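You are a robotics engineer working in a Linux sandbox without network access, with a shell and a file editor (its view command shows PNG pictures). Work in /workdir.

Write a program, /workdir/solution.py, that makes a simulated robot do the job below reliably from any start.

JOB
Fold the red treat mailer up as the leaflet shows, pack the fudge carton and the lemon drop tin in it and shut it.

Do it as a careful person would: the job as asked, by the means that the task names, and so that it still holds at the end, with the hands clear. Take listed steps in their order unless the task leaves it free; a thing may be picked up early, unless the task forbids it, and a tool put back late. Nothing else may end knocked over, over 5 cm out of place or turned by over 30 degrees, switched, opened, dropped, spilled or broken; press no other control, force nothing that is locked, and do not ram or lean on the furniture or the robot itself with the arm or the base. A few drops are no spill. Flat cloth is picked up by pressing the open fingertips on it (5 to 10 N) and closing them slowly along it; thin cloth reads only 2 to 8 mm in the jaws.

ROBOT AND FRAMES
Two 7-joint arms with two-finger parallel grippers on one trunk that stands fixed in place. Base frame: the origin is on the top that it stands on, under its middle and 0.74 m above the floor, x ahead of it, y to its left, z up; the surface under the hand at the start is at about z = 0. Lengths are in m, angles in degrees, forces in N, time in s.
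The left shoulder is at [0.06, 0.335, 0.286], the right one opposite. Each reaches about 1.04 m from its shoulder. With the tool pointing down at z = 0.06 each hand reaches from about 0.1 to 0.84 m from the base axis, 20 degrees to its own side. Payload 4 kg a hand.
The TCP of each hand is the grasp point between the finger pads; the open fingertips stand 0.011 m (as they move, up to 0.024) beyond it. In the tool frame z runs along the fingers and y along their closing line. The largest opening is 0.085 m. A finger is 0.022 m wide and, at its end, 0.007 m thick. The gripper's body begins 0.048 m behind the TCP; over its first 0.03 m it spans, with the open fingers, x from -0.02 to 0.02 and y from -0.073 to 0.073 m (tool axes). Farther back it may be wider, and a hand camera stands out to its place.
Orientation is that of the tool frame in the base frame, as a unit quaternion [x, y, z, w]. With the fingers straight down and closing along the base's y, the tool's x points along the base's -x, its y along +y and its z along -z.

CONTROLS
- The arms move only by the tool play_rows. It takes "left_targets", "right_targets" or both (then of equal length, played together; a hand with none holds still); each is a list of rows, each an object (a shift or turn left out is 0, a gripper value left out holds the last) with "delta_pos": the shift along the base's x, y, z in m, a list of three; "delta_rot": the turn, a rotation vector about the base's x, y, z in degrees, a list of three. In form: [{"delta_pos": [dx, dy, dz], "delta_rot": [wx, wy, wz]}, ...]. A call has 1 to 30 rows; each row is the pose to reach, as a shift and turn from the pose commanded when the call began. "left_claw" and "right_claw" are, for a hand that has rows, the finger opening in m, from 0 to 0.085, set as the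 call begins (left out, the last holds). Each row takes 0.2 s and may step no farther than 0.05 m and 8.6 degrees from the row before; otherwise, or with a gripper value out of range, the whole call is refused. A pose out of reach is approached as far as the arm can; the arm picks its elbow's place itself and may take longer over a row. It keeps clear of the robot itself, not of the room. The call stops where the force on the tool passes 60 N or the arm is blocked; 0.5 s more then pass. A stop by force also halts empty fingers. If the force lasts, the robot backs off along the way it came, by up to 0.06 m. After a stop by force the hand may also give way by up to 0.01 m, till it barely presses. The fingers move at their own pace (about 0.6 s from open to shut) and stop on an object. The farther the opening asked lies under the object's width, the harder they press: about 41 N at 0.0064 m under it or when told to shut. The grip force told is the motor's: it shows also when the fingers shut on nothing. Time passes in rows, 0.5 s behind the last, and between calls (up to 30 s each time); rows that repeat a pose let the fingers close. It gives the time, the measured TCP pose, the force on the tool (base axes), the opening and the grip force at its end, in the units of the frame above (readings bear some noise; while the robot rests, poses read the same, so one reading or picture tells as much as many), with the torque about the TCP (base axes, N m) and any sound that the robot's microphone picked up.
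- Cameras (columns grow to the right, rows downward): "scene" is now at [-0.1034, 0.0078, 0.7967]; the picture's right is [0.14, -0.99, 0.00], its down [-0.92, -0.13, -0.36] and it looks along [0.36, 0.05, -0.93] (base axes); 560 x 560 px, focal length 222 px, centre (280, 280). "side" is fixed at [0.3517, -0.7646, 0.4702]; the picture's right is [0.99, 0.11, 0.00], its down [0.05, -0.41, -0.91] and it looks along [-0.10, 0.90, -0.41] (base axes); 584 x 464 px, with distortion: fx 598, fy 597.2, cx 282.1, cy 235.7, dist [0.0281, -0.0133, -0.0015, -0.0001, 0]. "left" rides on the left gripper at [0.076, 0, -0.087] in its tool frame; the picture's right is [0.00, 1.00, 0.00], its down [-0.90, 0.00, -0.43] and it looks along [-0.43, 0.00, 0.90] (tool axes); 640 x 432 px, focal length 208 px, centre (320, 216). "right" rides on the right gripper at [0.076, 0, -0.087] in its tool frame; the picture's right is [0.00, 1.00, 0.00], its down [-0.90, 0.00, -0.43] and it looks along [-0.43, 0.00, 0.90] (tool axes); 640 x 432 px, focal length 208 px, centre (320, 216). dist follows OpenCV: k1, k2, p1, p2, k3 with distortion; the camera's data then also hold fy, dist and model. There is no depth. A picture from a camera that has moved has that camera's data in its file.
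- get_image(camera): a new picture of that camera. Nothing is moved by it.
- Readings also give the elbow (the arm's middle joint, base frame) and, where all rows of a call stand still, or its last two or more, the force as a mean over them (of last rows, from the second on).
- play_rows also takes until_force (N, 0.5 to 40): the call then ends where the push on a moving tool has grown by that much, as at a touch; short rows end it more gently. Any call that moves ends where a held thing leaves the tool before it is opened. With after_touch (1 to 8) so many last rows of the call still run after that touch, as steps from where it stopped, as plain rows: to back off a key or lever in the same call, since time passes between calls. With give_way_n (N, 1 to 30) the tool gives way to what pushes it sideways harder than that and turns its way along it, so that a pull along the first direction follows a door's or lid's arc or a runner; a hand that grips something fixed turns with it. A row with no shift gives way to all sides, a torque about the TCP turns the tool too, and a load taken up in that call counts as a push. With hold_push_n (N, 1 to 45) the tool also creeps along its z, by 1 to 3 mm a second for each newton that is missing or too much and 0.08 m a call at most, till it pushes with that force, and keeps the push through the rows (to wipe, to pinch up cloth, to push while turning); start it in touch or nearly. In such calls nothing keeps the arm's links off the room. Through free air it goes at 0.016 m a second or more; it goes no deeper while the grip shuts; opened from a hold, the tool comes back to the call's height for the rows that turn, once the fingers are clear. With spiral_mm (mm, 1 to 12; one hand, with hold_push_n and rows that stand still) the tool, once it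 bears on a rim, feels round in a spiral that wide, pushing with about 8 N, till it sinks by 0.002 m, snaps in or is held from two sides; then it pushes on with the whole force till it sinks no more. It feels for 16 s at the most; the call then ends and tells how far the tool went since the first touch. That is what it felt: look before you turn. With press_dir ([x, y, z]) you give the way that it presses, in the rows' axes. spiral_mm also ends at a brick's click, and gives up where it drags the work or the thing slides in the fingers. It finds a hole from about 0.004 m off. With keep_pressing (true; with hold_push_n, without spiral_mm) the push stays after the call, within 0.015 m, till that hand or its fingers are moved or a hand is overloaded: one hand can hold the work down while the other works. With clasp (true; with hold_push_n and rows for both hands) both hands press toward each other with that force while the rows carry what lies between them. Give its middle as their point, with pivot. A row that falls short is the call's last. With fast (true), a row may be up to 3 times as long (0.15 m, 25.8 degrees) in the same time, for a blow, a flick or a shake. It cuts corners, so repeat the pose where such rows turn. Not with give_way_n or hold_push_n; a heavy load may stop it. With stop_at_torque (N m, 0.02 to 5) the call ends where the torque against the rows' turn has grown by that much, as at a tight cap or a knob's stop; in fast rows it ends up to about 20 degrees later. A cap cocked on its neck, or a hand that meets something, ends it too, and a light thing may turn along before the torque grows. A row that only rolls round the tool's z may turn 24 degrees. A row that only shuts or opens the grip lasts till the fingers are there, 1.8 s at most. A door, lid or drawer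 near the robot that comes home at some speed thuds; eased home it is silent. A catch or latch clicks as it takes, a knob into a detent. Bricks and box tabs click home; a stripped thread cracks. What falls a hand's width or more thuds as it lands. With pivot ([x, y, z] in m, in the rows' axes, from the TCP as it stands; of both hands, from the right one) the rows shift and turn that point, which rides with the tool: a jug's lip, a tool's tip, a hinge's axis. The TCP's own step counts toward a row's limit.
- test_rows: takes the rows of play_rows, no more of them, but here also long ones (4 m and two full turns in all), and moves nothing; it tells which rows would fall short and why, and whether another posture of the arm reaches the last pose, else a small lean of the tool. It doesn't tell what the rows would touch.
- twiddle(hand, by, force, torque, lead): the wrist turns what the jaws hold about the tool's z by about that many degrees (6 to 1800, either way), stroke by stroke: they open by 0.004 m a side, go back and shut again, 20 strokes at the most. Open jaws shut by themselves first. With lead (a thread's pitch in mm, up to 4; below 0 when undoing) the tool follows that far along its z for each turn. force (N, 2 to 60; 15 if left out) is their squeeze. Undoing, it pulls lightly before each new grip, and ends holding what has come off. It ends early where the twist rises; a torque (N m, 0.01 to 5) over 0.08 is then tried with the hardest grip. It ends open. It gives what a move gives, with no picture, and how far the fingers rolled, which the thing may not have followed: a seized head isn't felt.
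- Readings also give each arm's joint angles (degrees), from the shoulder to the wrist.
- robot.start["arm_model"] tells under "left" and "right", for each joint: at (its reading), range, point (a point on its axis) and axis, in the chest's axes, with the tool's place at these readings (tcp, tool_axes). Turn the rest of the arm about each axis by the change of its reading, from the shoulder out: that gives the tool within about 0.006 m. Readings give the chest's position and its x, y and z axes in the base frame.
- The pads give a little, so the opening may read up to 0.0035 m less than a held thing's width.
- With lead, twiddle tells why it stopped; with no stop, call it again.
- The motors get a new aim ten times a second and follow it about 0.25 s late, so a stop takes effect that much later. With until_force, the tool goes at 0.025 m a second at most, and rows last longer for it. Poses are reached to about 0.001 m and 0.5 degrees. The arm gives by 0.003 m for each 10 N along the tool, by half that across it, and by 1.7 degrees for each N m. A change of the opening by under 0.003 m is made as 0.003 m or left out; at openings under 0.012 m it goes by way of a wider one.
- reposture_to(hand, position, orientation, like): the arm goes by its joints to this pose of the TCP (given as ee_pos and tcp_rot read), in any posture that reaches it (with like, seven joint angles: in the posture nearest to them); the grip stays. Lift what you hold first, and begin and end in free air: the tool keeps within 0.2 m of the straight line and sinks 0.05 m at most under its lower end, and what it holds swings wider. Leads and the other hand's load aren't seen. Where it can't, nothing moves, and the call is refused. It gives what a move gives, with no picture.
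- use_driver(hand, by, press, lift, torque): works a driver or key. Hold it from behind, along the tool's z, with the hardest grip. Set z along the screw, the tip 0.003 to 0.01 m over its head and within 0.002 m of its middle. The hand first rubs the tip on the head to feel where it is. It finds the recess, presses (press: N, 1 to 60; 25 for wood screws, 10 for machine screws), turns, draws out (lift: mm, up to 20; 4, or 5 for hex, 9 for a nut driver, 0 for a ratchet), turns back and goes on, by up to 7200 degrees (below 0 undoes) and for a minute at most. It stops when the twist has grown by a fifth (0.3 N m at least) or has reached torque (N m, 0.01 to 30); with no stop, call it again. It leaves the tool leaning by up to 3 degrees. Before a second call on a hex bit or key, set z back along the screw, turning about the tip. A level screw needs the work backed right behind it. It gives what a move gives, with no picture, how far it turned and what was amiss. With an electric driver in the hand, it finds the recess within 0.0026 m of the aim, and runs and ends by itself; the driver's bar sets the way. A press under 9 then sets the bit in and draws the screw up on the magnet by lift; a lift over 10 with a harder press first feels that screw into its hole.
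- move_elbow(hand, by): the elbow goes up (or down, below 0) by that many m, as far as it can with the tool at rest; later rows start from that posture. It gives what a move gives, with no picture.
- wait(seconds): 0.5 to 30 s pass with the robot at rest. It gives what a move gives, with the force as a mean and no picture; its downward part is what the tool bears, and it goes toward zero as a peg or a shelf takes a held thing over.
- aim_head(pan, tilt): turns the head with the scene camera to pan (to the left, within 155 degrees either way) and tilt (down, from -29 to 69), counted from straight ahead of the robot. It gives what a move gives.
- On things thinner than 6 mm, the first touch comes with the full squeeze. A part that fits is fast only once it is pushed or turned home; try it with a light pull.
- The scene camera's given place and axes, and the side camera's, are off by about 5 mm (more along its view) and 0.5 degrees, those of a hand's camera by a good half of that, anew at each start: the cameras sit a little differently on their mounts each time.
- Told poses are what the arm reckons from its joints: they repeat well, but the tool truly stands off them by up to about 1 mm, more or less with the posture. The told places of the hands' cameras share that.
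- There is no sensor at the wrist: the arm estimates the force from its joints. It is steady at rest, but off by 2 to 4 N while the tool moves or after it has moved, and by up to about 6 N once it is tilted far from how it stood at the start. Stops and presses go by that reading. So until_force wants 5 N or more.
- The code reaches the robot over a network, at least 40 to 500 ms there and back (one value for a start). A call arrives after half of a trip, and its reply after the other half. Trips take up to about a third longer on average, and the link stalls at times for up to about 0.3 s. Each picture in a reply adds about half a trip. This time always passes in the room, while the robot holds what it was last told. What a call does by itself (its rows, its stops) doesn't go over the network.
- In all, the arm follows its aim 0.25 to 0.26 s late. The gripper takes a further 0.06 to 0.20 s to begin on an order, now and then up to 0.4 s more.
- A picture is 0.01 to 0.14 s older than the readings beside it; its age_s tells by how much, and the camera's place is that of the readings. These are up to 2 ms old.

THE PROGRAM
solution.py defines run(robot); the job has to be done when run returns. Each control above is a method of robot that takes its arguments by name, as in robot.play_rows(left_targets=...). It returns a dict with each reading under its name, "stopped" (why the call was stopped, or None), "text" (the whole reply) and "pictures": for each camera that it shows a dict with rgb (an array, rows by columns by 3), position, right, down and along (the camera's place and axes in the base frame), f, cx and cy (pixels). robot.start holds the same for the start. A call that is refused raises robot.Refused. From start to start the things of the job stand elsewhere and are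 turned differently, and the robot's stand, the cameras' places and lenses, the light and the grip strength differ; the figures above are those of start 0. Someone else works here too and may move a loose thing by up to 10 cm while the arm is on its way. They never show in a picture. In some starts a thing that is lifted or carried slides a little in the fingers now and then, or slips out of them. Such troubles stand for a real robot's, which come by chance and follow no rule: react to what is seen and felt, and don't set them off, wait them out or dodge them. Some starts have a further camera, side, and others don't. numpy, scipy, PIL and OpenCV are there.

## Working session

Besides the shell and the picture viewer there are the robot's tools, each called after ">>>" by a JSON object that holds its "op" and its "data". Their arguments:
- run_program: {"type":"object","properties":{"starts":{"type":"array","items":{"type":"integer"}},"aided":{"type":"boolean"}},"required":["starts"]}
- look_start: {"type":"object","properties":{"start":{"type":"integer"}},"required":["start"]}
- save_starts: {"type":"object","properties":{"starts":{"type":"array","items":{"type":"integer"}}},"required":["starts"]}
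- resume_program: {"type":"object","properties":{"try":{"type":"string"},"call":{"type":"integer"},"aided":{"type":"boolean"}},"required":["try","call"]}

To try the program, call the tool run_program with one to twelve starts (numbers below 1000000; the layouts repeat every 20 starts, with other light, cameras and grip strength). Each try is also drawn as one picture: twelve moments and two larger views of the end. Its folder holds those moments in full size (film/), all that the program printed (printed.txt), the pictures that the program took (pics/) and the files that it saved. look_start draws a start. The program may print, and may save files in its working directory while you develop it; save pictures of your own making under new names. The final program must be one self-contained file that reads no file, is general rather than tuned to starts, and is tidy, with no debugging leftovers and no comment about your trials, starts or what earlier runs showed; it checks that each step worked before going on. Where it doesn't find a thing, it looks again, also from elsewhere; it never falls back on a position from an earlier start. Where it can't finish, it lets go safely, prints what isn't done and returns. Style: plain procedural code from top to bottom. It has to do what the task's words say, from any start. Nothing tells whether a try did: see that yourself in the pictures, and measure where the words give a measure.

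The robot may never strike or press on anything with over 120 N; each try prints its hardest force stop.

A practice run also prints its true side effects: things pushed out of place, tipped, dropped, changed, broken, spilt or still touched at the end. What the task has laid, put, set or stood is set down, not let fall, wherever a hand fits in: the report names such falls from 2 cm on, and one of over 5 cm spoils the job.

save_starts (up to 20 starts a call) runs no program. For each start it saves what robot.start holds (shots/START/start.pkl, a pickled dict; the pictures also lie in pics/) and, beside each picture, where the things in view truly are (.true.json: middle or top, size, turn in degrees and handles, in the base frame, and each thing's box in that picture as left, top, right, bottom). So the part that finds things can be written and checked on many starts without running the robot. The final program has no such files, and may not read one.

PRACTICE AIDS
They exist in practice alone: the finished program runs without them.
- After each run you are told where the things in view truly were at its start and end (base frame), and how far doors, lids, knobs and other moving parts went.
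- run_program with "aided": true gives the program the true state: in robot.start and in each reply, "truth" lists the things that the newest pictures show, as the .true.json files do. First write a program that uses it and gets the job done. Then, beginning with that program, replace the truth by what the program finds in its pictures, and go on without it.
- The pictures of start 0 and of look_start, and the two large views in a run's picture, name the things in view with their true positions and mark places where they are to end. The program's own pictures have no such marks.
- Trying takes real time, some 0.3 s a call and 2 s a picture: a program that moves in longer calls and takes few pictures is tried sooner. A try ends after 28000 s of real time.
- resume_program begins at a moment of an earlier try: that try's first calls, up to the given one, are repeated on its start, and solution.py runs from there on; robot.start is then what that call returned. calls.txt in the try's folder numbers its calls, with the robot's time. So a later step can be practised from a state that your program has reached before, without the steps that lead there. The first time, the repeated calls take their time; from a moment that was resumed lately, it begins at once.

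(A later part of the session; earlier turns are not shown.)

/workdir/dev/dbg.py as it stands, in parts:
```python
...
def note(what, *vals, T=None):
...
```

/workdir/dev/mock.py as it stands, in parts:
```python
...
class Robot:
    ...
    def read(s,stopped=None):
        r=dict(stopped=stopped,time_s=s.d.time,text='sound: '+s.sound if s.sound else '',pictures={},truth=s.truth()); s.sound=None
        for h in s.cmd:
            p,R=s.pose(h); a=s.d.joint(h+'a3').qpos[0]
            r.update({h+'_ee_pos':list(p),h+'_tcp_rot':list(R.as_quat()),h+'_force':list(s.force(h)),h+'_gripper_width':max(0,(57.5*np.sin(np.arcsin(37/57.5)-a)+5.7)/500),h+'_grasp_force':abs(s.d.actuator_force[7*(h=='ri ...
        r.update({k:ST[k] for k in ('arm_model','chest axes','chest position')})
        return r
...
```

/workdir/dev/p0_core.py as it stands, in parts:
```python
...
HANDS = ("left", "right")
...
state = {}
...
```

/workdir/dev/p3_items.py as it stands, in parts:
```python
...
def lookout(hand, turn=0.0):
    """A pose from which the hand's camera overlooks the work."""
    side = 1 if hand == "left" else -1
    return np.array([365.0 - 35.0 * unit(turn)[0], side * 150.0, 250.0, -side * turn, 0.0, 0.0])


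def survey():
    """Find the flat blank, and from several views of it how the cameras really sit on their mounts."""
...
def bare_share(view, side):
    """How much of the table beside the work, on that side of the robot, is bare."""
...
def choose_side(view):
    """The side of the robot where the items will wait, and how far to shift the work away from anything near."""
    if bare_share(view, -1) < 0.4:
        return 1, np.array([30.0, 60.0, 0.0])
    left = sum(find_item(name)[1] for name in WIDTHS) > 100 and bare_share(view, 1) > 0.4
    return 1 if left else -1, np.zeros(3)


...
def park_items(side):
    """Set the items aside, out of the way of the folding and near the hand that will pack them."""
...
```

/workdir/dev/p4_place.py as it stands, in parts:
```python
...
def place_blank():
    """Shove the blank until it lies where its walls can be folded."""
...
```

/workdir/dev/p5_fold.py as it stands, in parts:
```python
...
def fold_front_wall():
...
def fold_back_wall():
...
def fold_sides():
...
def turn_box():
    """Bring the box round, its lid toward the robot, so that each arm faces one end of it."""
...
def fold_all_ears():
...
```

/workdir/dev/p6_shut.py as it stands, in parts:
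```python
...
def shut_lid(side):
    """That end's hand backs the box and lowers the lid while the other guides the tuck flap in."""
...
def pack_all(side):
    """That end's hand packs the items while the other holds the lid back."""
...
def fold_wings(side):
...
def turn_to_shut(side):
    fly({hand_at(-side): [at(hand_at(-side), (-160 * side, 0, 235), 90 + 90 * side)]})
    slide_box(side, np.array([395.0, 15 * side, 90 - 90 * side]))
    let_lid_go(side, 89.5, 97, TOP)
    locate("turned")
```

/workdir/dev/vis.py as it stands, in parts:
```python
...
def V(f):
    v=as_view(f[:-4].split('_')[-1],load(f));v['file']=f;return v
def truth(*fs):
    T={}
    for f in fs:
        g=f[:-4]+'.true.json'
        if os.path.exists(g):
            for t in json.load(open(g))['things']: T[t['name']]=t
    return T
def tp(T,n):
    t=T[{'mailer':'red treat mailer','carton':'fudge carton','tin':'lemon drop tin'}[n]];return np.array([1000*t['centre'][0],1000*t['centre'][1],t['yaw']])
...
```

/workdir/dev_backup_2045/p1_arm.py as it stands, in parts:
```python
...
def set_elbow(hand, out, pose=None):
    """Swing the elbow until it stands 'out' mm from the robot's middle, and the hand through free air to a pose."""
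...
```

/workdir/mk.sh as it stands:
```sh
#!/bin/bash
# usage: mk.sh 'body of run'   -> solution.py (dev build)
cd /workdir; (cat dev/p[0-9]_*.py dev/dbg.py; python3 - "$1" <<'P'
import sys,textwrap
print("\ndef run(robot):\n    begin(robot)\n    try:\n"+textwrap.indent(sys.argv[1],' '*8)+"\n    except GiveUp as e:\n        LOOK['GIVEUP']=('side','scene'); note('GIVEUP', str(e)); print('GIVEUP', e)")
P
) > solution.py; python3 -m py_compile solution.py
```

```bash
cd /workdir && cat dev/p4_place.py dev/p5_fold.py
```

```text
# ---------------------------------------------------------------- bringing the flat blank into place

WALLS_POSE = np.array([285.0, -105.0, 0.0])     # lid to the left: front and back wall face the two arms
SIDES_POSE = np.array([410.0, 0.0, 90.0])      # lid ahead: the two side walls face the two arms
TURNING_SPOT = np.array([280.0, 0.0])           # the blank can make a full turn about here
ROBOT_FEET = np.array([[0.0, 0.0], [55.0, 0.0], [60.0, 330.0], [60.0, -330.0]])
# Pairs of inside corners of the blank's outline: a fingertip in each, and it cannot get away.
CAGES = [np.array(pair) for side in (1.0, -1.0) for pair in (
    [(137 * side, 53), (-137 * side, -53)], [(82 * side, 202), (-137 * side, -53)])]


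def room_for(hand, poses):
    """Least margin to the robot's feet, the elbow's fold and the wrist's stops, up to the first pose without any."""
    margins = []
    for pose in poses:
        parts = pose[:3] + orientation(pose).apply([(0, 0, -60), (0, 55, -60), (0, -55, -60), (85, 0, -100),
                                                    (-25, 0, -100), (0, 0, -310)])
        margin = min(np.linalg.norm(parts[:5, None, :2] - ROBOT_FEET, axis=2).min() - 72,
                     np.linalg.norm(parts[5] - SHOULDERS[hand]) - 258, 150 - abs(pose[3] - TURN_FROM[hand] - 180))
        if margin < 0:
            break
        margins.append(margin)
    return np.array(margins)


def blank_way(start):
    """Poses of the blank on its way: clear of the robot's feet, round, and on to where the walls are folded."""
    start = np.r_[start[:2], wrap(start[2])]
    turning = np.linspace(start[2], 0, int(abs(start[2]) / 6) + 2) if abs(start[2]) > 12 else []
    outline = np.vstack([panel[1] for panel in PANELS.values()])
    knots = [np.r_[TURNING_SPOT - (turned(outline, yaw).min(0) + turned(outline, yaw).max(0)) / 2, yaw] + state["shift"]
             for yaw in turning]
    knots = [start, *knots, WALLS_POSE + state["shift"]]
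    if knots[1][0] > start[0] + 10:
        knots.insert(1, np.r_[knots[1][0], start[1:]])
    way = [start]
    for a, b in zip(knots, knots[1:]):
        count = int(max(np.linalg.norm(b[:2] - a[:2]) / 22, abs(b[2] - a[2]) / 6)) + 1
        way += [a + (b - a) * (i + 1) / count for i in range(count)]
    return way


def nook_pose(hand, grip, box, gap=0.0, z=0.0):
    """Shut fingers leaning into an inside corner of the blank, 'gap' clear of both its edges."""
    corner, quarter, lean = grip
    out = np.sign(corner)
    nose = -np.round([out @ unit(quarter), out @ unit(quarter - 90)]) * (11, 7)
    pose = at(hand, (*(corner + out * (gap + 0.5)), z), quarter, -out * lean, nose=nose, frame=box)
    pose[3] = quarter + box[2]
    return pose


def best_cage(way):
    """The pair of corners, and the hands' turns in them, that takes the blank farthest along its way."""
    options = []
    for pair in CAGES + [pair[::-1] for pair in CAGES]:
        across = np.degrees(np.arctan2(*(pair[0] - pair[1])[::-1]))
        usable = way[:np.argmin([abs(wrap(box[2] + across - 90)) < 82 for box in way] + [False])]
        if len(usable) < 2:
            continue
        best = {}
        for hand, corner in zip(HANDS, pair):
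            scores = []
            first = int(round((TURN_FROM[hand] - way[0][2]) / 90)) * 90
            for lean, cost in (((9, 9), 0), ((18, 1), 100), ((1, 18), 100)):
                for quarter in range(first, first + 361, 90):
                    grip = corner, quarter, lean
                    margins = room_for(hand, (nook_pose(hand, grip, box) for box in usable))
                    scores.append((len(margins), np.minimum(margins, 60).sum() / max(len(margins), 1) - cost, grip))
            best[hand] = max(scores, key=lambda score: score[:2])
        options.append((min(best[hand][0] for hand in HANDS), sum(best[hand][1] for hand in HANDS),
                        {hand: best[hand][2] for hand in HANDS}))
    reach, _, grips = max(options, key=lambda option: option[:2], default=(0, 0, None))
    if reach < 2:
        raise GiveUp("the hands cannot get at the blank's corners")
    return way[:reach], grips


def shove_blank():
    """Cage the blank between two fingertips on the table and take it as far along its way as they can."""
    way, grips = best_cage(blank_way(state["box"]))

    def both(box, gap, z):
        return {hand: nook_pose(hand, grips[hand], box, gap, z) for hand in HANDS}
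    fly({hand: over(hand, pose, 90) for hand, pose in both(way[0], 10, 15).items()}, jaws=dict.fromkeys(HANDS, 0))
    if locate("caged") > 6:
        return
    note("cage", len(way), str({h: (*g[0].astype(int).tolist(), *g[1:]) for h, g in grips.items()}), way[-1])
    steps = [both(way[0], 10, z) for z in (7, 1, -1.2)] + [both(way[0], gap, -1.2) for gap in (6, 2, 2)]
    steps += [both(box, 2, -1.2) for box in way[1:]] + [both(way[-1], gap, -1.2) for gap in (2, 1, 0.5, 0.5, 4, 6)]
    steps += [both(way[-1], 6, z) for z in (10, 50)]
    if not play({hand: [step[hand] for step in steps] for hand in HANDS}, {}):
        raise GiveUp("the blank does not slide: %s" % state["reading"]["stopped"])
    state["box"] = way[-1]
    note("shoved", err())
    fly({hand: [pose] for hand, pose in both(way[-1], 6, 70).items()})


def place_blank():
    """Shove the blank until it lies where its walls can be folded."""
    for attempt in range(8):
        locate("flat")
        off = state["box"] - WALLS_POSE - state["shift"]
        if np.hypot(*off[:2]) < 12 and abs(wrap(off[2])) < 4:
            state["box"][2] = wrap(state["box"][2])
            return
        shove_blank()
    raise GiveUp("the blank does not come to its place")
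# ---------------------------------------------------------------- folding

# Grips on the lid: the fingertips' way out from its middle and up from its crease, and the hand's outward lean.
CORNER = (72.0, 68.0, 36.0)
TOP = (55.0, 80.0, 25.0)

def flap_pose(hand, hinge, out, corner, lean, turn):
    """Shut fingers behind a flap, their leading corner at (outward, up) from the flap's hinge."""
    nose = -11.0 if abs(wrap(turn - out)) < 90 else 11.0
    return at(hand, np.r_[hinge + corner[0] * unit(out), corner[1]], turn, lean * unit(out), nose=(nose, 0))


def hold_pose(hand, spot, turn, lean, jaws=85.0):
    """Spread fingertips on the flat card, the hand leaning toward its camera side."""
    return at(hand, (*spot, CARD), turn, lean * unit(turn), jaws=jaws, nose=(11 * np.sign(lean), 0))


def behind_flap(hand, hinge, out, length, angle, overlap, lean, turn):
    """Pose in which the fingers bear a flap at this angle, reaching 'overlap' past its free edge."""
    edge = length * unit(angle) + CARD / 2 * unit(angle - 90) + (0, CARD / 2)
    return flap_pose(hand, hinge, out, edge - overlap * unit(max(angle, 90 - lean)), lean, turn)


def peel(hand, hinge, out, length, turn):
    """Lift a flat flap by friction: a steady push on its cut edge while the fingertips rise along its arc."""
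    inward = np.r_[-unit(out + state["box"][2]), 0.0]

    def pose(outward, up, lean=0.0):
        return flap_pose(hand, hinge, out, (outward, up), lean, turn)

    def lift(push, level, lean):
        fly({hand: [raised(state["pose"][hand], 2), pose(length + 12, 26), pose(length + 10, 6)]}, 120.0)
        go(hand, [pose(length + 8, level)], 30.0)
        arc = [pose(length * unit(angle)[0] - 1, level + length * unit(angle)[1], lean * angle / 30)
               for angle in (0,) * 9 + (1, 3, 7, 12, 18, 24, 30)]
        play({hand: arc}, {}, hold_push_n=push, press_dir=inward.tolist())
        state["pose"][hand] = measured(hand)
        note("lift", err(hand), (measured(hand) - arc[-1])[:3] @ inward)
        return -force(hand) @ inward > push / 2

    for push in (14, 16, 18):
        if lift(push, -0.3, 0):
            break
    # The crease now keeps the flap ajar: take its edge again, higher up on the fingers.
    lift(9, 0.5, 22)


def swing_up(hand, hinge, out, length, turn, to, pause):
    """Carry a peeled flap to an angle and hold it there for the crease to set."""
    way = [behind_flap(hand, hinge, out, length, angle, 11, 25, turn) for angle in np.linspace(45, to, int(to / 10))]
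    go(hand, way, 50.0, pause=pause)
    note("swung", hand, force(hand))
    return way[::-1]


def fold_front_wall():
    hinge = np.array([50.0, -51.4])
    hold = hold_pose("left", (25, 10), 90, 25)
    fly({"left": over("left", raised(hold, 20), 60),
         "right": over("right", flap_pose("right", hinge, -90, (70, 20), 0, -90), 110)},
        jaws={"left": 85, "right": 0})
    locate("before front")
    press("left", hold, 34)
    peel("right", hinge, -90, 58, -90)
    back = swing_up("right", hinge, -90, 58, -90, 151, 12.0)
    fly({"right": back[1:9:2] + [flap_pose("right", hinge, -90, (45, 60), 20, -90)]}, 120.0)
    watch("front wall")


def fold_back_wall():
    # Raise the tuck flap to serve as a handle.
    hinge = np.array([45.0, 209.1])
    hold = hold_pose("right", (20, 165), -90, 30)
    fly({"left": [raised(state["pose"]["left"], 60), flap_pose("left", hinge, 90, (64, 70), 0, 90),
                  flap_pose("left", hinge, 90, (64, 20), 0, 90)]}, jaws={"left": 0})
    fly({"right": over("right", raised(hold, 20), 110)}, jaws={"right": 85})
    press("right", hold, 34)
    peel("left", hinge, 90, 52, 90)
    back = swing_up("left", hinge, 90, 52, 90, 105, 0.4)
    fly({"left": back[1:6:2] + [flap_pose("left", hinge, 90, (50, 70), 10, 90)]}, 120.0)
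    watch("tuck")
    hold = hold_pose("right", (36, 5), -90, 30)
    fly({"right": over("right", raised(hold, 20), 65)})
    press("right", hold, 30)
    fly({"left": [at("left", (-30, 222, 66), 0, jaws=0), at("left", (-30, 222, 20), 0)]}, jaws={"left": 85})
    go("left", [at("left", (-30, 209.1, 20), 0)], 40.0, jaws=0, pause=0.8)
    note("gripped", opening("left"))

    # Draw lid and back wall upright by it.
    def drawn(angle):
        crease = np.array([51.4, CARD / 2]) + np.interp(angle, [0, 30], [157.7, 157.0]) * unit(angle)
        tilt = np.interp(angle, [0, 45, 96], [90, 94, 103])
        y, z = crease + 18.5 * unit(tilt)
        return at("left", (-30, y, z), 0, (0, 90 - tilt))
    go("left", [drawn(a) for a in np.linspace(0, 96, 15)], 110.0, pause=2.0)
    note("drawn", force("left"), force("right"))
    go("left", [drawn(a) for a in np.linspace(90, 56, 6)], 150.0)
    set_jaws("left", 85)
    side = hold_pose("right", (193, 0), 0, 0, jaws=70)
    fly({"left": [raised(state["pose"]["left"], 60), at("left", (55, 250, 220), 90, (0, 20))],
         "right": over("right", raised(side, 20), 110)}, jaws={"right": 70})
    watch("let go")

    # Push the wall on from behind, past upright, so that it springs back to nearly upright.
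    press("right", side, 28)
    hinge = np.array([60.0, 51.4])
    fly({"left": [flap_pose("left", hinge, 90, (190, 90), 40, 90), flap_pose("left", hinge, 90, (125, 30), 54, 90)]},
        jaws={"left": 0})
    way = [behind_flap("left", hinge, 90, 58, a, 11, np.interp(a, [80, 137], [54, 35]), 90)
           for a in np.linspace(45, 146, 12)]
    go("left", way, 70.0, pause=12.0)
    note("swung", force("left"))
    fly({"left": way[-3:3:-2] + [flap_pose("left", hinge, 90, (95, 70), 45, 90)]}, 120.0)
    watch("back wall")


def wall_grip(side, box=None, z=30.0, y=-51.4, tilt=0.0):
    """That end's hand on the front wall; with a tilt it raises the box's other end off the table."""
    x, z = turned((-38.0, z), -tilt) + (93.0, 0.0)
    return at(hand_at(side), (x * side, y, z), 90 - 90 * side, ((15 + tilt) * side, 0), frame=box)


def grip_front_wall(side):
    """Take the front wall with that end's hand; the other hand then lets go of it."""
    hand, other = hand_at(side), hand_at(-side)
    fly({hand: over(hand, wall_grip(side, z=70, y=-57), 125)}, jaws={hand: 45})
    go(hand, [wall_grip(side, y=-54)], 100.0)
    go(hand, [wall_grip(side)], 30.0, jaws=0, pause=0.6)
    if opening(hand) < 1:
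        raise GiveUp("the front wall is not in the fingers")
    if state.get("holder") == other:
        set_jaws(other, 30)
        fly({other: [wall_grip(-side, z=85)]})
    state["holder"] = hand


def slide_box(side, goal):
    """That end's hand slides the box to another pose by what it holds of it."""
    hand, start, goal = hand_at(side), state["box"], goal + state["shift"]
    grip, count = state["pose"][hand], int(abs(goal[2] - start[2]) / 8) + 1
    way = []
    for box in np.linspace(start, goal, count + 1)[1:]:
        spin = box[2] - start[2]
        way.append(np.r_[box[:2] + turned(grip[:2] - start[:2], spin), grip[2], grip[3] + spin, turned(grip[4:], spin)])
    go(hand, way, 120.0)
    state["box"] = goal
    note("slid")


def ear_pose(side, end, angle, clear=0.0, z=29.0):
    """Shut fingers on the outer face of an ear that is folded by this angle; end is -1 at the front wall."""
    along, normal = unit(angle), unit(angle - 90)
    reach = np.interp(angle, [40, 100, 150], [38, 26, 36]) if end > 0 else 36
    x, y = np.array([90.0, -57.0 if end > 0 else -51.4]) + reach * along + (np.abs(normal) @ (11, 7) + 1.5 + clear) * normal
    lean = (46, np.interp(angle, [0, 70], [0, -15])) if end > 0 else (14, 3)
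    return at(hand_at(side), (x * side, -y * end, z), 90 - 90 * side, (lean[0] * side, lean[1]))


def fold_ears(side):
    """Sweep each ear round, well past square, so that it springs back to about square."""
    hand = hand_at(side)

    def outside(y, z, lean):
        return at(hand, (175 * side, y, z), 90 - 90 * side, (lean * side, 0))
    fly({hand: over(hand, outside(-20, 70, 25), 110)}, jaws={hand: 0})
    for end, approach in ((1, outside(78, 29, 38)), (-1, outside(-86, 25, 14))):
        fly({hand: [approach, ear_pose(side, end, 0, 14 if end > 0 else 26)]})
        go(hand, [ear_pose(side, end, angle) for angle in np.linspace(0, 160, 14)], 70.0, pause=3.0)
        note("ear", err(hand))
        fly({hand: [ear_pose(side, end, 130), ear_pose(side, end, 105), ear_pose(side, end, 80, 8),
                    outside(0, 25, 20)]}, 150.0)
    watch("ears")


def side_pose(side, x, z, lean, aside, jaws=0.0, y=-4.0):
    """Fingers astride a side wall, the gripping face of the outer fingertip at x, z; 'aside' clears the lid."""
    return at(hand_at(side), (x * side, y, z), -90, (lean * side, -aside), jaws=jaws, nose=(0, -side * jaws / 2))


def tilted(pose, side, angle):
    """A holding pose after the box has been tipped up about the bottom edge of that end."""
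    yaw = state["box"][2]
    edge = np.r_[state["box"][:2] + 94.0 * side * unit(yaw), 0.0]
    swing = Rotation.from_rotvec(np.r_[unit(yaw + 90), 0.0] * angle * side, degrees=True)
    return pose_from(edge + swing.apply(pose[:3] - edge), swing * orientation(pose), pose[3])


def curl_side(side):
    """Tip the box to get the fingers under that side's flap, carry the flap up and bend it in over the ears."""
    hand, holder = hand_at(side), hand_at(-side)
    grip = state["pose"][holder]
    fly({hand: over(hand, side_pose(side, 236, 13, 27, 0), 50)}, jaws={hand: 0})
    go(holder, [tilted(grip, -side, angle) for angle in (3, 6, 9)], 40.0)
    go(hand, [side_pose(side, 208, 12, 33, 0)], 60.0)
    go(holder, [tilted(grip, -side, angle) for angle in (6, 3, 1.5, 0.5, 0)], 40.0)
    note("caught")
    way = (197, 37, 33, 0), (184, 57, 32, 0), (160, 80, 32, 3), (125, 94, 32, 10), (90, 96, 28, 16), (62, 89, 20, 20)
    go(hand, [side_pose(side, *knot) for knot in way], 80.0)
    bear_down(-side, 87, 92)
    way = (48, 72, 8, 22), (45, 54, 0, 22), (48, 42, 0, 22), (54, 31, 0, 22), (60, 26, 0, 22)
    go(hand, [side_pose(side, *knot) for knot in way], 80.0, pause=4.0)
    note("curled", err(hand))
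    fly({hand: [side_pose(side, *knot) for knot in ((47, 45, 0, 22), (50, 75, 8, 22), (75, 100, 18, 18), (130, 118, 18, 10))]}, 110.0)
    watch("curled free")


def lid_grip(side, wall, lid, back=0.0, grip=CORNER):
    """That end's hand on the lid, with back wall and lid standing at these angles to the table."""
    hand, (x, y, yaw), (out, up, lean) = hand_at(side), state["box"], grip
    tip = np.r_[side * (out + back * unit(lean)[1]),
                (51.4, CARD / 2) + 58 * unit(wall) + (up + back * unit(lean)[0]) * unit(lid)]
    upright = at(hand, tip, 90 - 90 * side, (lean * side, 0))
    rot = Rotation.from_rotvec(np.r_[unit(yaw), 0.0] * (lid - 90), degrees=True) * orientation(upright)
    tip = np.r_[turned(tip[:2], yaw) + (x, y), tip[2]]
    return pose_from(tip - rot.apply([0, 0, tip_length(CARD)]), rot, upright[3])


def hold_lid(side, wall, lid, grip=CORNER):
    """Take the lid with that end's hand."""
    hand = hand_at(side)
    fly({hand: [at(hand, (165 * side, 10, 180), 90 - 90 * side, (30 * side, 0)), lid_grip(side, wall, lid, 75, grip)]},
        jaws={hand: 70 if grip == CORNER else 85})
    go(hand, [lid_grip(side, wall, lid, 0, grip)], 100.0)
    set_jaws(hand, 0, 0.6)
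    note("lid gripped", opening(hand), err(hand))


def bear_down(side, wall, lid, grip=CORNER, by=3.0):
    """Bring wall and held lid to these angles, and by the lid press the box onto the table."""
    pose = lid_grip(side, wall, lid, 0, grip)
    pose[:3] += np.r_[max(wall - lid, 0) / 12 * unit(state["box"][2] + 90), -by]
    go(hand_at(side), [pose], 45.0)
    note("borne", err(hand_at(side)))


def roll_side(side):
    """Roll the inner wall over the ears and pinch it to the outer wall until its tab clicks."""
    hand = hand_at(side)
    fly({hand: [side_pose(side, 165, 80, 42, 4, 85), side_pose(side, 155, 32, 48, 4, 85)]}, jaws={hand: 85})
    go(hand, [side_pose(side, x, z, 48, 4, 85) for x, z in ((124, 21), (114, 28), (105, 32), (95, 34))], 70.0)
    note("upright", err(hand))
    for jaws in (77, 69, 61, 54, 48, 42, 36, 30):
        lean, aside = np.interp(jaws, [12, 42, 50], [0, 38, 48]), np.interp(jaws, [12, 50], [22, 4])
        go(hand, [side_pose(side, 95.5, 34, lean, aside, jaws)], 60.0, jaws=jaws)
    note("half", opening(hand), err(hand))

    # The tab has to ride over the floor, which takes a pinch low down.
    go(hand, [side_pose(side, 95.5, 28, 9, 20, 30), side_pose(side, 95.5, 20, 0, 22, 30)], 40.0)
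    note("low", opening(hand), err(hand))
    for jaws in (24, 18, 12):
        go(hand, [side_pose(side, 95.5, 20, 0, 22, jaws)], 60.0, jaws=jaws)
        note("loose", opening(hand), err(hand))
    for attempt in range(4):
        set_jaws(hand, 0)
        if opening(hand) < 10.5:
            break
        set_jaws(hand, opening(hand) + 5)
    go(hand, [side_pose(side, 94, 12, 0, 22, 9)], 20.0)
    note("down", opening(hand), err(hand), state["clicks"])


def seat_side(side):
    """Let go of the rolled wall and press it home from above."""
    hand = hand_at(side)
    go(hand, [side_pose(side, 94.5, 17, 0, 22, 9)], 30.0, jaws=20)
    fly({hand: [side_pose(side, 90, 76, 0, 22)]}, 100.0)
    note("released", state["clicks"])
    set_jaws(hand, 0, 0.2)
    press(hand, side_pose(side, 89, 66, 0, 22), 28)
    note("pressed", err(hand), state["clicks"])
    fly({hand: [side_pose(side, 89, 80, 0, 22)]})
    watch("seated")


def let_lid_go(side, wall, lid, grip=CORNER):
    hand = hand_at(side)
    go(hand, [lid_grip(side, wall, lid, 0, grip)], 30.0)
    set_jaws(hand, 40 if grip == CORNER else 85)
    away = [at(hand, (180 * side, 10, 180), 90 - 90 * side, (25 * side, 0))] if grip == CORNER else []
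    fly({hand: [lid_grip(side, wall, lid, 75, grip)] + away})


def fold_sides():
    set_jaws("right", 8)
    set_jaws("right", 40, 0.2)
    fly({"right": [wall_grip(-1, z=85)]})
    locate("before sides")
    hold_lid(-1, 77, 82)
    bear_down(-1, 77, 84)
    curl_side(1)
    hold_lid(1, 87, 92)
    let_lid_go(-1, 87, 90)
    slide_box(1, SIDES_POSE + (0, 30, 0))
    bear_down(1, 77, 84)
    curl_side(-1)
    roll_side(-1)
    seat_side(-1)
    finish_sides()


def hold_side(side, y=-4.0, z=30.0, aside=22.0):
    """Pinch a finished side wall."""
    hand = hand_at(side)
    fly({hand: [side_pose(side, 90, 80, 0, aside, y=y - 10), side_pose(side, 90, z, 0, aside, y=y)]}, 120.0, jaws={hand: 28})
    set_jaws(hand, 0)


def let_side_go(side):
    hand = hand_at(side)
    set_jaws(hand, 26, 0.2)
    fly({hand: [raised(state["pose"][hand], 55)]})


def finish_sides():
    hold_side(-1)
    let_lid_go(1, 87, 90)
    slide_box(-1, SIDES_POSE + (0, -30, 0))
    roll_side(1)
    seat_side(1)


def aside(hand, height=260.0):
    """Where a hand waits on its own side of the box."""
    side = 1 if hand == "left" else -1
    return np.array([290.0, side * 310.0 + state["shift"][1], height, side * 45.0, 0.0, 0.0])


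def turn_box():
    """Bring the box round, its lid toward the robot, so that each arm faces one end of it."""
    fly({"right": over("right", aside("right"), 180), "left": [raised(state["pose"]["left"], 90)]})
    fly({"left": over("left", wall_grip(1, z=250, y=-60), 265)})
    set_elbow("left", 130)
    locate("walls up")
    grip_front_wall(1)
    slide_box(1, np.array([310.0, -20.0, 70.0]))
    slide_box(1, SIDES_POSE + (0, 30, 0))


def fold_all_ears():
    set_elbow("right", 190)
    watch("before ears")
    fold_ears(-1)
    grip_front_wall(-1)
    fly({"left": [wall_grip(1, z=125, y=-60)]})
    set_elbow("left", 140, at("left", (170, -60, 170), 0, (15, 0)))
    slide_box(-1, SIDES_POSE + (0, -30, 0))
    watch("before ears")
    fold_ears(1)
```

```bash
cd /workdir && cat dev/p6_shut.py dev/dbg.py; cat dev/vis.py
```

```text
# ---------------------------------------------------------------- packing and shutting

LID_HINGE = np.array([51.4, 59.6])


def pack(side, name, x):
    hand = hand_at(side)

    def spot(x, z):
        return at(hand, (x, 1, z), 90 - 90 * side, (pitch * side, 0), jaws=WIDTHS[name])
    for attempt in range(6):
        pitch = pick(hand, name)
        way = [raised(state["pose"][hand], 30), spot(175 * side, 40), spot(160 * side, 108), spot(x, 108), spot(x, 30)]
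        done = set_down(hand, way, spot(x, 11))
        fly({hand: [raised(state["pose"][hand], max(135 - state["pose"][hand][2], 0))]})
        if done:
            break
    watch("packed " + name)


def wing_pose(side, angle, clear=0.0):
    """Shut fingers on the outer face of a lid wing that is folded by this angle."""
    lean = (np.interp(angle, [30, 110], [35, 50]) * side, np.interp(angle, [0, 110], [0, -22]))
    along, normal = np.r_[unit(-angle) * (side, 1), 0], np.r_[unit(90 - angle) * (side, 1), 0]
    facing = orientation([0, 0, 0, 90 - 90 * side, *lean]).inv().apply(normal)
    thick = max(np.abs(facing[:2]) @ (11, 7), np.abs(facing[:2]) @ (10, 12) + 6.5 * facing[2])
    spot = np.interp(angle, [40, 100, 150], [36, 27, 32]) * along + (thick + CARD / 2 + clear) * normal
    return at(hand_at(side), spot + (82.0 * side, 51.4, 103), 90 - 90 * side, lean)


def fold_wing(side):
    """Sweep the wing round, well past square, so that it springs back to square."""
    hand = hand_at(side)

    def outside(y):
        return at(hand, (165 * side, y, 106), 90 - 90 * side, (30 * side, 0))
    fly({hand: [outside(30), outside(78), wing_pose(side, 0, 16)]}, jaws={hand: 0})
    go(hand, [wing_pose(side, angle) for angle in np.linspace(0, 164, 14)], 70.0, pause=3.0)
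    note("wing", err())
    fly({hand: [wing_pose(side, 130), wing_pose(side, 105), wing_pose(side, 80, 8), outside(20)]}, 150.0)
    note("wing free")


def tuck_pose(hand, lid, fold, reach):
    """Shut fingers on the tuck flap, 'reach' from its crease; the lid stands at 90 and is shut at 180."""
    spot = LID_HINGE + 99.7 * unit(lid) + CARD / 2 * unit(lid + fold - 90) + reach * unit(lid + fold)
    return at(hand, (0, *spot), -90, (0, -np.interp(fold, [30, 100], [28, 42])), nose=(-11, 0))


def hinge_pose(side, lean, away=0.0):
    """Shut fingers against the back wall; as the hand rocks forward, its knuckle takes the lid down."""
    y = np.interp(lean, [0, 30], [52.5, 54.0]) + away + 21 * np.tan(np.radians(max(-lean, 0)))
    tip = np.array([y, 40.0]) - 6.5 * unit(90 - lean)
    return at(hand_at(side), (0, *tip), 90 - 90 * side, (0, lean), nose=(0, 11.8 * side))


def shut_lid(side):
    """That end's hand backs the box and lowers the lid while the other guides the tuck flap in."""
    back, front = hand_at(side), hand_at(-side)

    def before(y, z, lean=42):
        return at(front, (0, y, z), -90, (0, -lean), nose=(-11, 0))
    fly({back: [at(back, (50 * side, 150, 215), 90 - 90 * side, (10 * side, 25)), raised(hinge_pose(side, 38, 45), 50),
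                hinge_pose(side, 38, 12)],
         front: [before(-130, 200, 20), before(-95, 80), before(-66, 44)]}, jaws={back: 0, front: 0})
    play({back: [hinge_pose(side, 38, away) for away in (8, 4, 0)], front: [before(y, 44) for y in (-62, -58, -54)]}, {})
    note("backed", err())
    go(back, [hinge_pose(side, lean) for lean in (28, 18, 8, 0, -6, -13)], 50.0)
    note("lowered", err())
    way = [tuck_pose(front, 142, fold, 40) for fold in (10, 30, 50, 65, 80, 95, 108, 119)]
    fly({front: [before(-100, 60), before(-115, 150, 30), raised(way[0], 15)]})
    go(front, way, 50.0)
    note("guided", err())
    steps = (-17, 146, 119, 37), (-21, 150, 118, 33), (-25, 154, 116, 27), (-28, 157, 114, 23), (-28, 157, 114, 23)
    play({back: [hinge_pose(side, step[0]) for step in steps],
          front: [tuck_pose(front, *step[1:]) for step in steps]}, {})
    note("entered", err())
    fly({front: [before(-62, 80), before(-66, 112), before(-40, 114)]}, 120.0)
    note("front free")
    go(front, [before(-36, 98)], 40.0)
    way = in_rows(state["pose"][front], [before(-37, 88, 30), at(front, (0, -47, 72), -90)], 100.0, 10)
    play({front: way, back: [hinge_pose(side, lean) for lean in np.linspace(-26, 20, 10)]}, {})
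    note("back free")
    press(front, at(front, (0, -47, 60.5), -90), 12)
    go(front, [state["pose"][front]], pause=6.0)
    note("home", err())
    fly({front: [at(front, (0, -47, 110), -90), at(front, (0, -140, 190), -90)],
         back: [hinge_pose(side, 20, 20), at(back, (0, 150, 170), 90 - 90 * side, (0, 10))]})
    watch("shut")


def pack_all(side):
    """That end's hand packs the items while the other holds the lid back."""
    hand, holder = hand_at(side), hand_at(-side)
    let_side_go(-1)
    fly({hand_at(end): [side_pose(end, 150, 130, 15, 15)] for end in (1, -1)})
    locate("sides done")
    hold_lid(-side, 89.5, 90)
    fly({hand: [at(hand, (170 * side, -20, 100), 90 - 90 * side)]})
    slide_box(-side, SIDES_POSE + (0, 50 * side, 25 * side))
    bear_down(-side, 89.5, 64, by=1)
    watch("hung")
    pack(side, "carton", 27 * side)
    pack(side, "tin", -49 * side)
    fly({hand: [at(hand, (170 * side, -20, 100), 90 - 90 * side, (10 * side, 0))]})
    bear_down(-side, 89.5, 90, by=0)


def fold_wings(side):
    slide_box(-side, SIDES_POSE + (0, -20 * side, 0))
    bear_down(-side, 89.5, 90, by=4)
    watch("before wing")
    fold_wing(side)
    bear_down(-side, 89.5, 90, by=0)
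    watch("wing 1")
    hold_lid(side, 89.5, 90, TOP)
    let_lid_go(-side, 89.5, 90)
    slide_box(side, SIDES_POSE + (0, 20 * side, 0))
    bear_down(side, 89.5, 90, TOP, 4)
    fold_wing(-side)
    bear_down(side, 89.5, 90, TOP, 0)
    watch("wing 2")


def turn_to_shut(side):
    fly({hand_at(-side): [at(hand_at(-side), (-160 * side, 0, 235), 90 + 90 * side)]})
    slide_box(side, np.array([395.0, 15 * side, 90 - 90 * side]))
    let_lid_go(side, 89.5, 97, TOP)
    locate("turned")
# ---- development only
import json
SHORT = {"front wall": "fw", "back wall": "bw", "lid": "lid", "tuck flap": "tf"}
def short(truth):
    seen = {}
    for t in truth or []:
        n = t["name"].replace("red treat mailer ", "")
        seen[SHORT.get(n, "".join(w[0] for w in n.split()) if "now" in t and " " in n else n)] = t
    return seen
MOCK = lambda: "touch" in vars(state["robot"])
def true_now(cams=("side",)):
    seen = {}
    for c in cams: seen.update(short(state["robot"].get_image(camera=c).get("truth")))
    return seen
def say(s):
    if MOCK(): print(s)
    else:
        with open("notes.txt", "a") as f: f.write(s + "\n")
def describe(T):
    s = ""; m = T.get("red treat mailer")
    if m and "box" in state:
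        d = turned(1000 * np.array(m["centre"][:2]) - state["box"][:2], -state["box"][2])
        s += " | off %.1f %.1f %.1f tilt %d" % (*d, wrap(m["yaw"] - state["box"][2]), m["tilt"])
        for n in ("fudge carton", "lemon drop tin"):
            if n in T:
                d = turned(1000 * (np.array(T[n]["centre"][:2]) - m["centre"][:2]), -m["yaw"])
                if np.abs(d).max() < 110: s += " %s(%.0f %.0f z%.0f a%.0f)" % (n[0], *d, 1000 * T[n]["centre"][2], wrap(2 * (T[n]["yaw"] - m["yaw"])) / 2)
    return s + " " + " ".join("%s=%.0f" % (n, t["now"]) for n, t in sorted(T.items()) if abs(t.get("now", 0)) > 1.5 and re.search(ONLY[0], n))
def note(what, *vals, T=None):
    r = state["reading"]
    s = " ".join(str(np.round(v, 1)) if not isinstance(v, (str, bool, np.bool_)) else str(v) for v in vals)
    if T is None and (MOCK() or what in LOOK): T = true_now(LOOK.get(what, ("side",)))
    if T: s += describe(T)
    if MOCK():
        s += " || " + " ".join("%s~%s:%.0f" % (a.replace("left_", "L").replace("right_", "R"), b, f) for (a, b), f in state["robot"].touch.items() if f > .5 and not ("pad" in a and b in ("floor", "table", "fw", "tf", "bw", "lid"))); state["robot"].touch.clear()
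        if ELB[0]: s += " E " + " ".join("%s%d..%d q6>%d" % (h[0], *e) for h, e in state["robot"].elb.items() if e[0] < 999); state["robot"].elb = dict.fromkeys(HANDS, (999, -999, 999))
    elif ELB[0]:
        s += " | e %d %d" % (100 * r["left_elbow"][1], 100 * r["right_elbow"][1])
    say("%4.0f #%d %s %s" % (r["time_s"], CALLS[0], what, s))
def watch(tag):
    TAG[0] = tag; T = true_now(("scene", "left", "right")); TAG[0] = ""
    note("@" + tag, T=T); return T
def locate(tag):
    m = watch(tag)["red treat mailer"]; old = state["box"]
    state["box"] = np.array([1000 * m["centre"][0], 1000 * m["centre"][1], old[2] + wrap(m["yaw"] - old[2])])
    return np.hypot(*(state["box"] - old)[:2])
def true_box(cams=("scene",)):
    m = true_now(cams)["red treat mailer"]
    state["box"] = np.array([1000 * m["centre"][0], 1000 * m["centre"][1], m["yaw"]])
def item_error(name, place):
    t = short(LAST[0]).get({"carton": "fudge carton", "tin": "lemon drop tin"}[name])
    return np.r_[place[:2] - 1000 * np.array(t["centre"][:2]), wrap(2 * (place[2] - t["yaw"])) / 2 * (name == "carton")] if t else "?"
def begin(robot):
    state.update(robot=robot if "touch" in vars(robot) else trace(robot), reading=robot.start, pose={}, clicks=0, shift=np.zeros(3), folds={}, mounts={c: np.zeros(6) for c in ("scene",) + HANDS}, arms=robot.start.get("arm_model") or ARMS)
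    for h in HANDS: state["pose"][h] = measured(h)
    if "touch" in vars(robot):
        for h in HANDS: state["pose"][h][3] = -180 if h == "left" else 180
        def true_item(name):
            t = true_now()[{"carton": "fudge carton", "tin": "lemon drop tin"}[name]]
            return np.array([1000 * t["centre"][0], 1000 * t["centre"][1], t["yaw"]])
        globals().update(find_item=true_item, item_below=lambda h, n, a: true_item(n))
LOOK = {}; ONLY = ['.']; ELB = [0]; TAG = [""]; LAST = [None]; CALLS = [0]
def err(*hands):
    return " ".join("%s d%s z%.1f F%s" % (h[0].upper(), np.round((measured(h) - state["pose"][h])[:3], 1), measured(h)[2], np.round(force(h)).astype(int)) for h in hands or HANDS)
def trace(robot):
    def wrapped(n):
        def call(**k):
            r = getattr(robot, n)(**k); CALLS[0] += 1
            if n == "get_image":
                LAST[0] = r.get("truth")
                with open("looks.jsonl", "a") as f: f.write(json.dumps(dict(tag=TAG[0], camera=k["camera"], truth=r.get("truth"), box=list(state.get("box", [])), folds=state["folds"], mounts={c: list(m) for c, m in state["mounts"].items()})) + "\n")
            elif r["stopped"] or "sound" in r["text"].lower(): say("     > #%d %s %s" % (CALLS[0], (r["stopped"] or "")[:80], " ".join(l[:70] for l in r["text"].split("\n") if "sound" in l.lower())))
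            return r
        return call
    class Proxy:
        def __getattr__(s, n): return wrapped(n) if n not in ("Refused", "start") else getattr(robot, n)
    return Proxy()
ARMS = {'left': {'at': [1.15, 17.63, -34.16, 82.27, 9.88, 83.07, 144.77], 'range': [[-175.0, 175.0], [-126.0, 126.0], [-175.0, 175.0], [2.0, 145.0], [-175.0, 175.0], [-117.0, 117.0], [-175.0, 175.0]], 'point': [[0.06, 0.33, -0.1283], [0.0601, 0.3354, 0.0], [0.1239, 0.3405, 0.2005], [0.1841, 0.334, 0.4021], [0.3496, 0.2094, 0.3782], [0.4354, 0.1486, 0.3654], [0.4354, 0.1484, 0.198]], 'axis': [[0.0, 0.0, -1.0], [0.02, 0.9998, 0.0], [0.3028, -0.0061, 0.9531], [0.5516, 0.8166, -0.17], [0.8109, -0.5727, -0.1202], [0.577, 0.8168, 0.0003], [0.0006, 0.0, -1.0]], 'slides': [False, False, False, False, False, False, False], 'tcp': [0.4355, 0.1484, 0.0559], 'tool_axes': [[-1.0, 0.0001, -0.0006], [0.0001, 1.0, 0.0], [0.0006, 0.0, -1.0]]}, 'right': {'at': [-17.6, 15.78, -50.48, 88.52, 12.21, 81.33, 146.36], 'range': [[-175.0, 175.0], [-126.0, 126.0], [-175.0, 175.0], [2.0, 145.0], [-175.0, 175.0], [-117.0, 117.0], [-175.0, 175.0]], 'point': [[0.06, -0.33, -0.1283], [0.0584, -0.3351, 0.0], [0.111, -0.3585, 0.2025], [0.1622, -0.3705, 0.4063], [0.3306, -0.251, 0.3767], [0.4177, -0.1928, 0.3611], [0.4179, -0.1923, 0.1936]], 'axis': [[0.0, 0.0, 1.0], [0.3023, 0.9532, 0.0], [-0.2592, 0.0822, -0.9623], [-0.5152, 0.831, 0.2098], [-0.8233, -0.5479, 0.1481], [-0.5539, 0.8326, 0.0007], [-0.0019, -0.0021, 1.0]], 'slides': [False, False, False, False, False, False, False], 'tcp': [0.4182, -0.192, 0.0516], 'tool_axes': [[-1.0, 0.0, -0.0019], [0.0, 1.0, 0.0021], [0.0019, 0.0021, -1.0]]}}
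import sys,glob,json,time,os; sys.path.insert(0,'dev')
import numpy as np,cv2
from ortho import load
from PIL import Image
G={}
for f in sorted(glob.glob('dev/p[0-9]_*.py')): exec(compile(open(f).read(),f,'exec'),G)
globals().update(G)
def reset(): state['mounts']={c:np.zeros(6) for c in('scene','left','right')}
def V(f):
    v=as_view(f[:-4].split('_')[-1],load(f));v['file']=f;return v
def truth(*fs):
    T={}
    for f in fs:
        g=f[:-4]+'.true.json'
        if os.path.exists(g):
            for t in json.load(open(g))['things']: T[t['name']]=t
    return T
def tp(T,n):
    t=T[{'mailer':'red treat mailer','carton':'fudge carton','tin':'lemon drop tin'}[n]];return np.array([1000*t['centre'][0],1000*t['centre'][1],t['yaw']])
def draw(v,thing,pose,folds,zoom=2):
    im=cv2.resize(v['rgb'].astype(np.uint8),None,fx=zoom,fy=zoom,interpolation=cv2.INTER_CUBIC)
    sh=sheets(thing,pose,folds);O=[project(v,p) for p in faces(v,sh)];P=np.vstack(O)
    for o in O: cv2.polylines(im,[np.round(16*((o+.5)*zoom-.5)).astype(np.int32)],True,(0,255,255),1,16,4)
    f,n,a,_=edges(thing,v,sh,2.5)
    for p,m in zip(P[f],(P[f]*n).sum(1)-a): cv2.circle(im,tuple(np.round((p+.5)*zoom).astype(int)),2,(0,255,0) if abs(m)<1.2 else (255,0,255),-1)
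    return im
np.set_printoptions(precision=1,suppress=True,linewidth=200)
reset()
```

```bash
cd /workdir && cat > body.txt <<'E'
view = survey()
side, state["shift"] = choose_side(view)
note("side", side, state["shift"], bare_share(view, -1) * 100, bare_share(view, 1) * 100)
park_items(side)
place_blank()
for hand in HANDS: set_elbow(hand, 275, lookout(hand))
fold_front_wall()
fold_back_wall()
turn_box()
fold_all_ears()
fold_sides()
pack_all(side)
fold_wings(side)
turn_to_shut(side)
shut_lid(side)
E
./mk.sh "$(cat body.txt)"; cat t4.py | head -30; cat > t7.py <<'E'
exec(open('dev/vis.py').read())
for k in range(20):
    f=glob.glob('shots/%d/**/*scene.png'%k,recursive=True)[0]
    v=V(f);T=truth(f)
    state['box']=tp(T,'mailer')
    print(k, round(bare_share(v,-1),2), round(bare_share(v,1),2))
E
python3 t7.py
```

```text
import sys; sys.path.insert(0,'dev')
from vis import *
for k in range(20):
    reset();fs=[f'shots/{k}/pics/000_{c}.png' for c in('scene','left','right')];vs=[V(f) for f in fs];T=truth(*fs);t=time.time();out='%2d '%k
    for n,turns in(('mailer',range(0,360,6)),('carton',range(0,180,12)),('tin',[0])):
        p,s=search(n,vs[0],np.array([330.,0,0]),480,turns,{})
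        q,_,sh=fit(n,vs if n=='mailer' else vs[:1],p,{},calibrate=n=='mailer')
        e=q-tp(T,n);e[2]=wrap(e[2]) if n=='mailer' else wrap(2*e[2])/2*(n=='carton')
        out+=' | %s %.2f %s %s'%(n[0],s,e,np.round(100*sh).astype(int))
    print(out,'%.1fs'%(time.time()-t))
0 1.0 0.84
1 0.94 1.0
2 1.0 1.0
3 1.0 1.0
4 0.96 1.0
5 1.0 0.96
6 1.0 0.97
7 1.0 0.93
8 1.0 0.96
9 0.9 0.92
10 0.98 0.76
11 1.0 0.99
12 1.0 0.81
13 0.91 1.0
14 0.86 1.0
15 1.0 1.0
16 0.75 1.0
17 1.0 1.0
18 0.12 1.0
19 0.89 0.93
```

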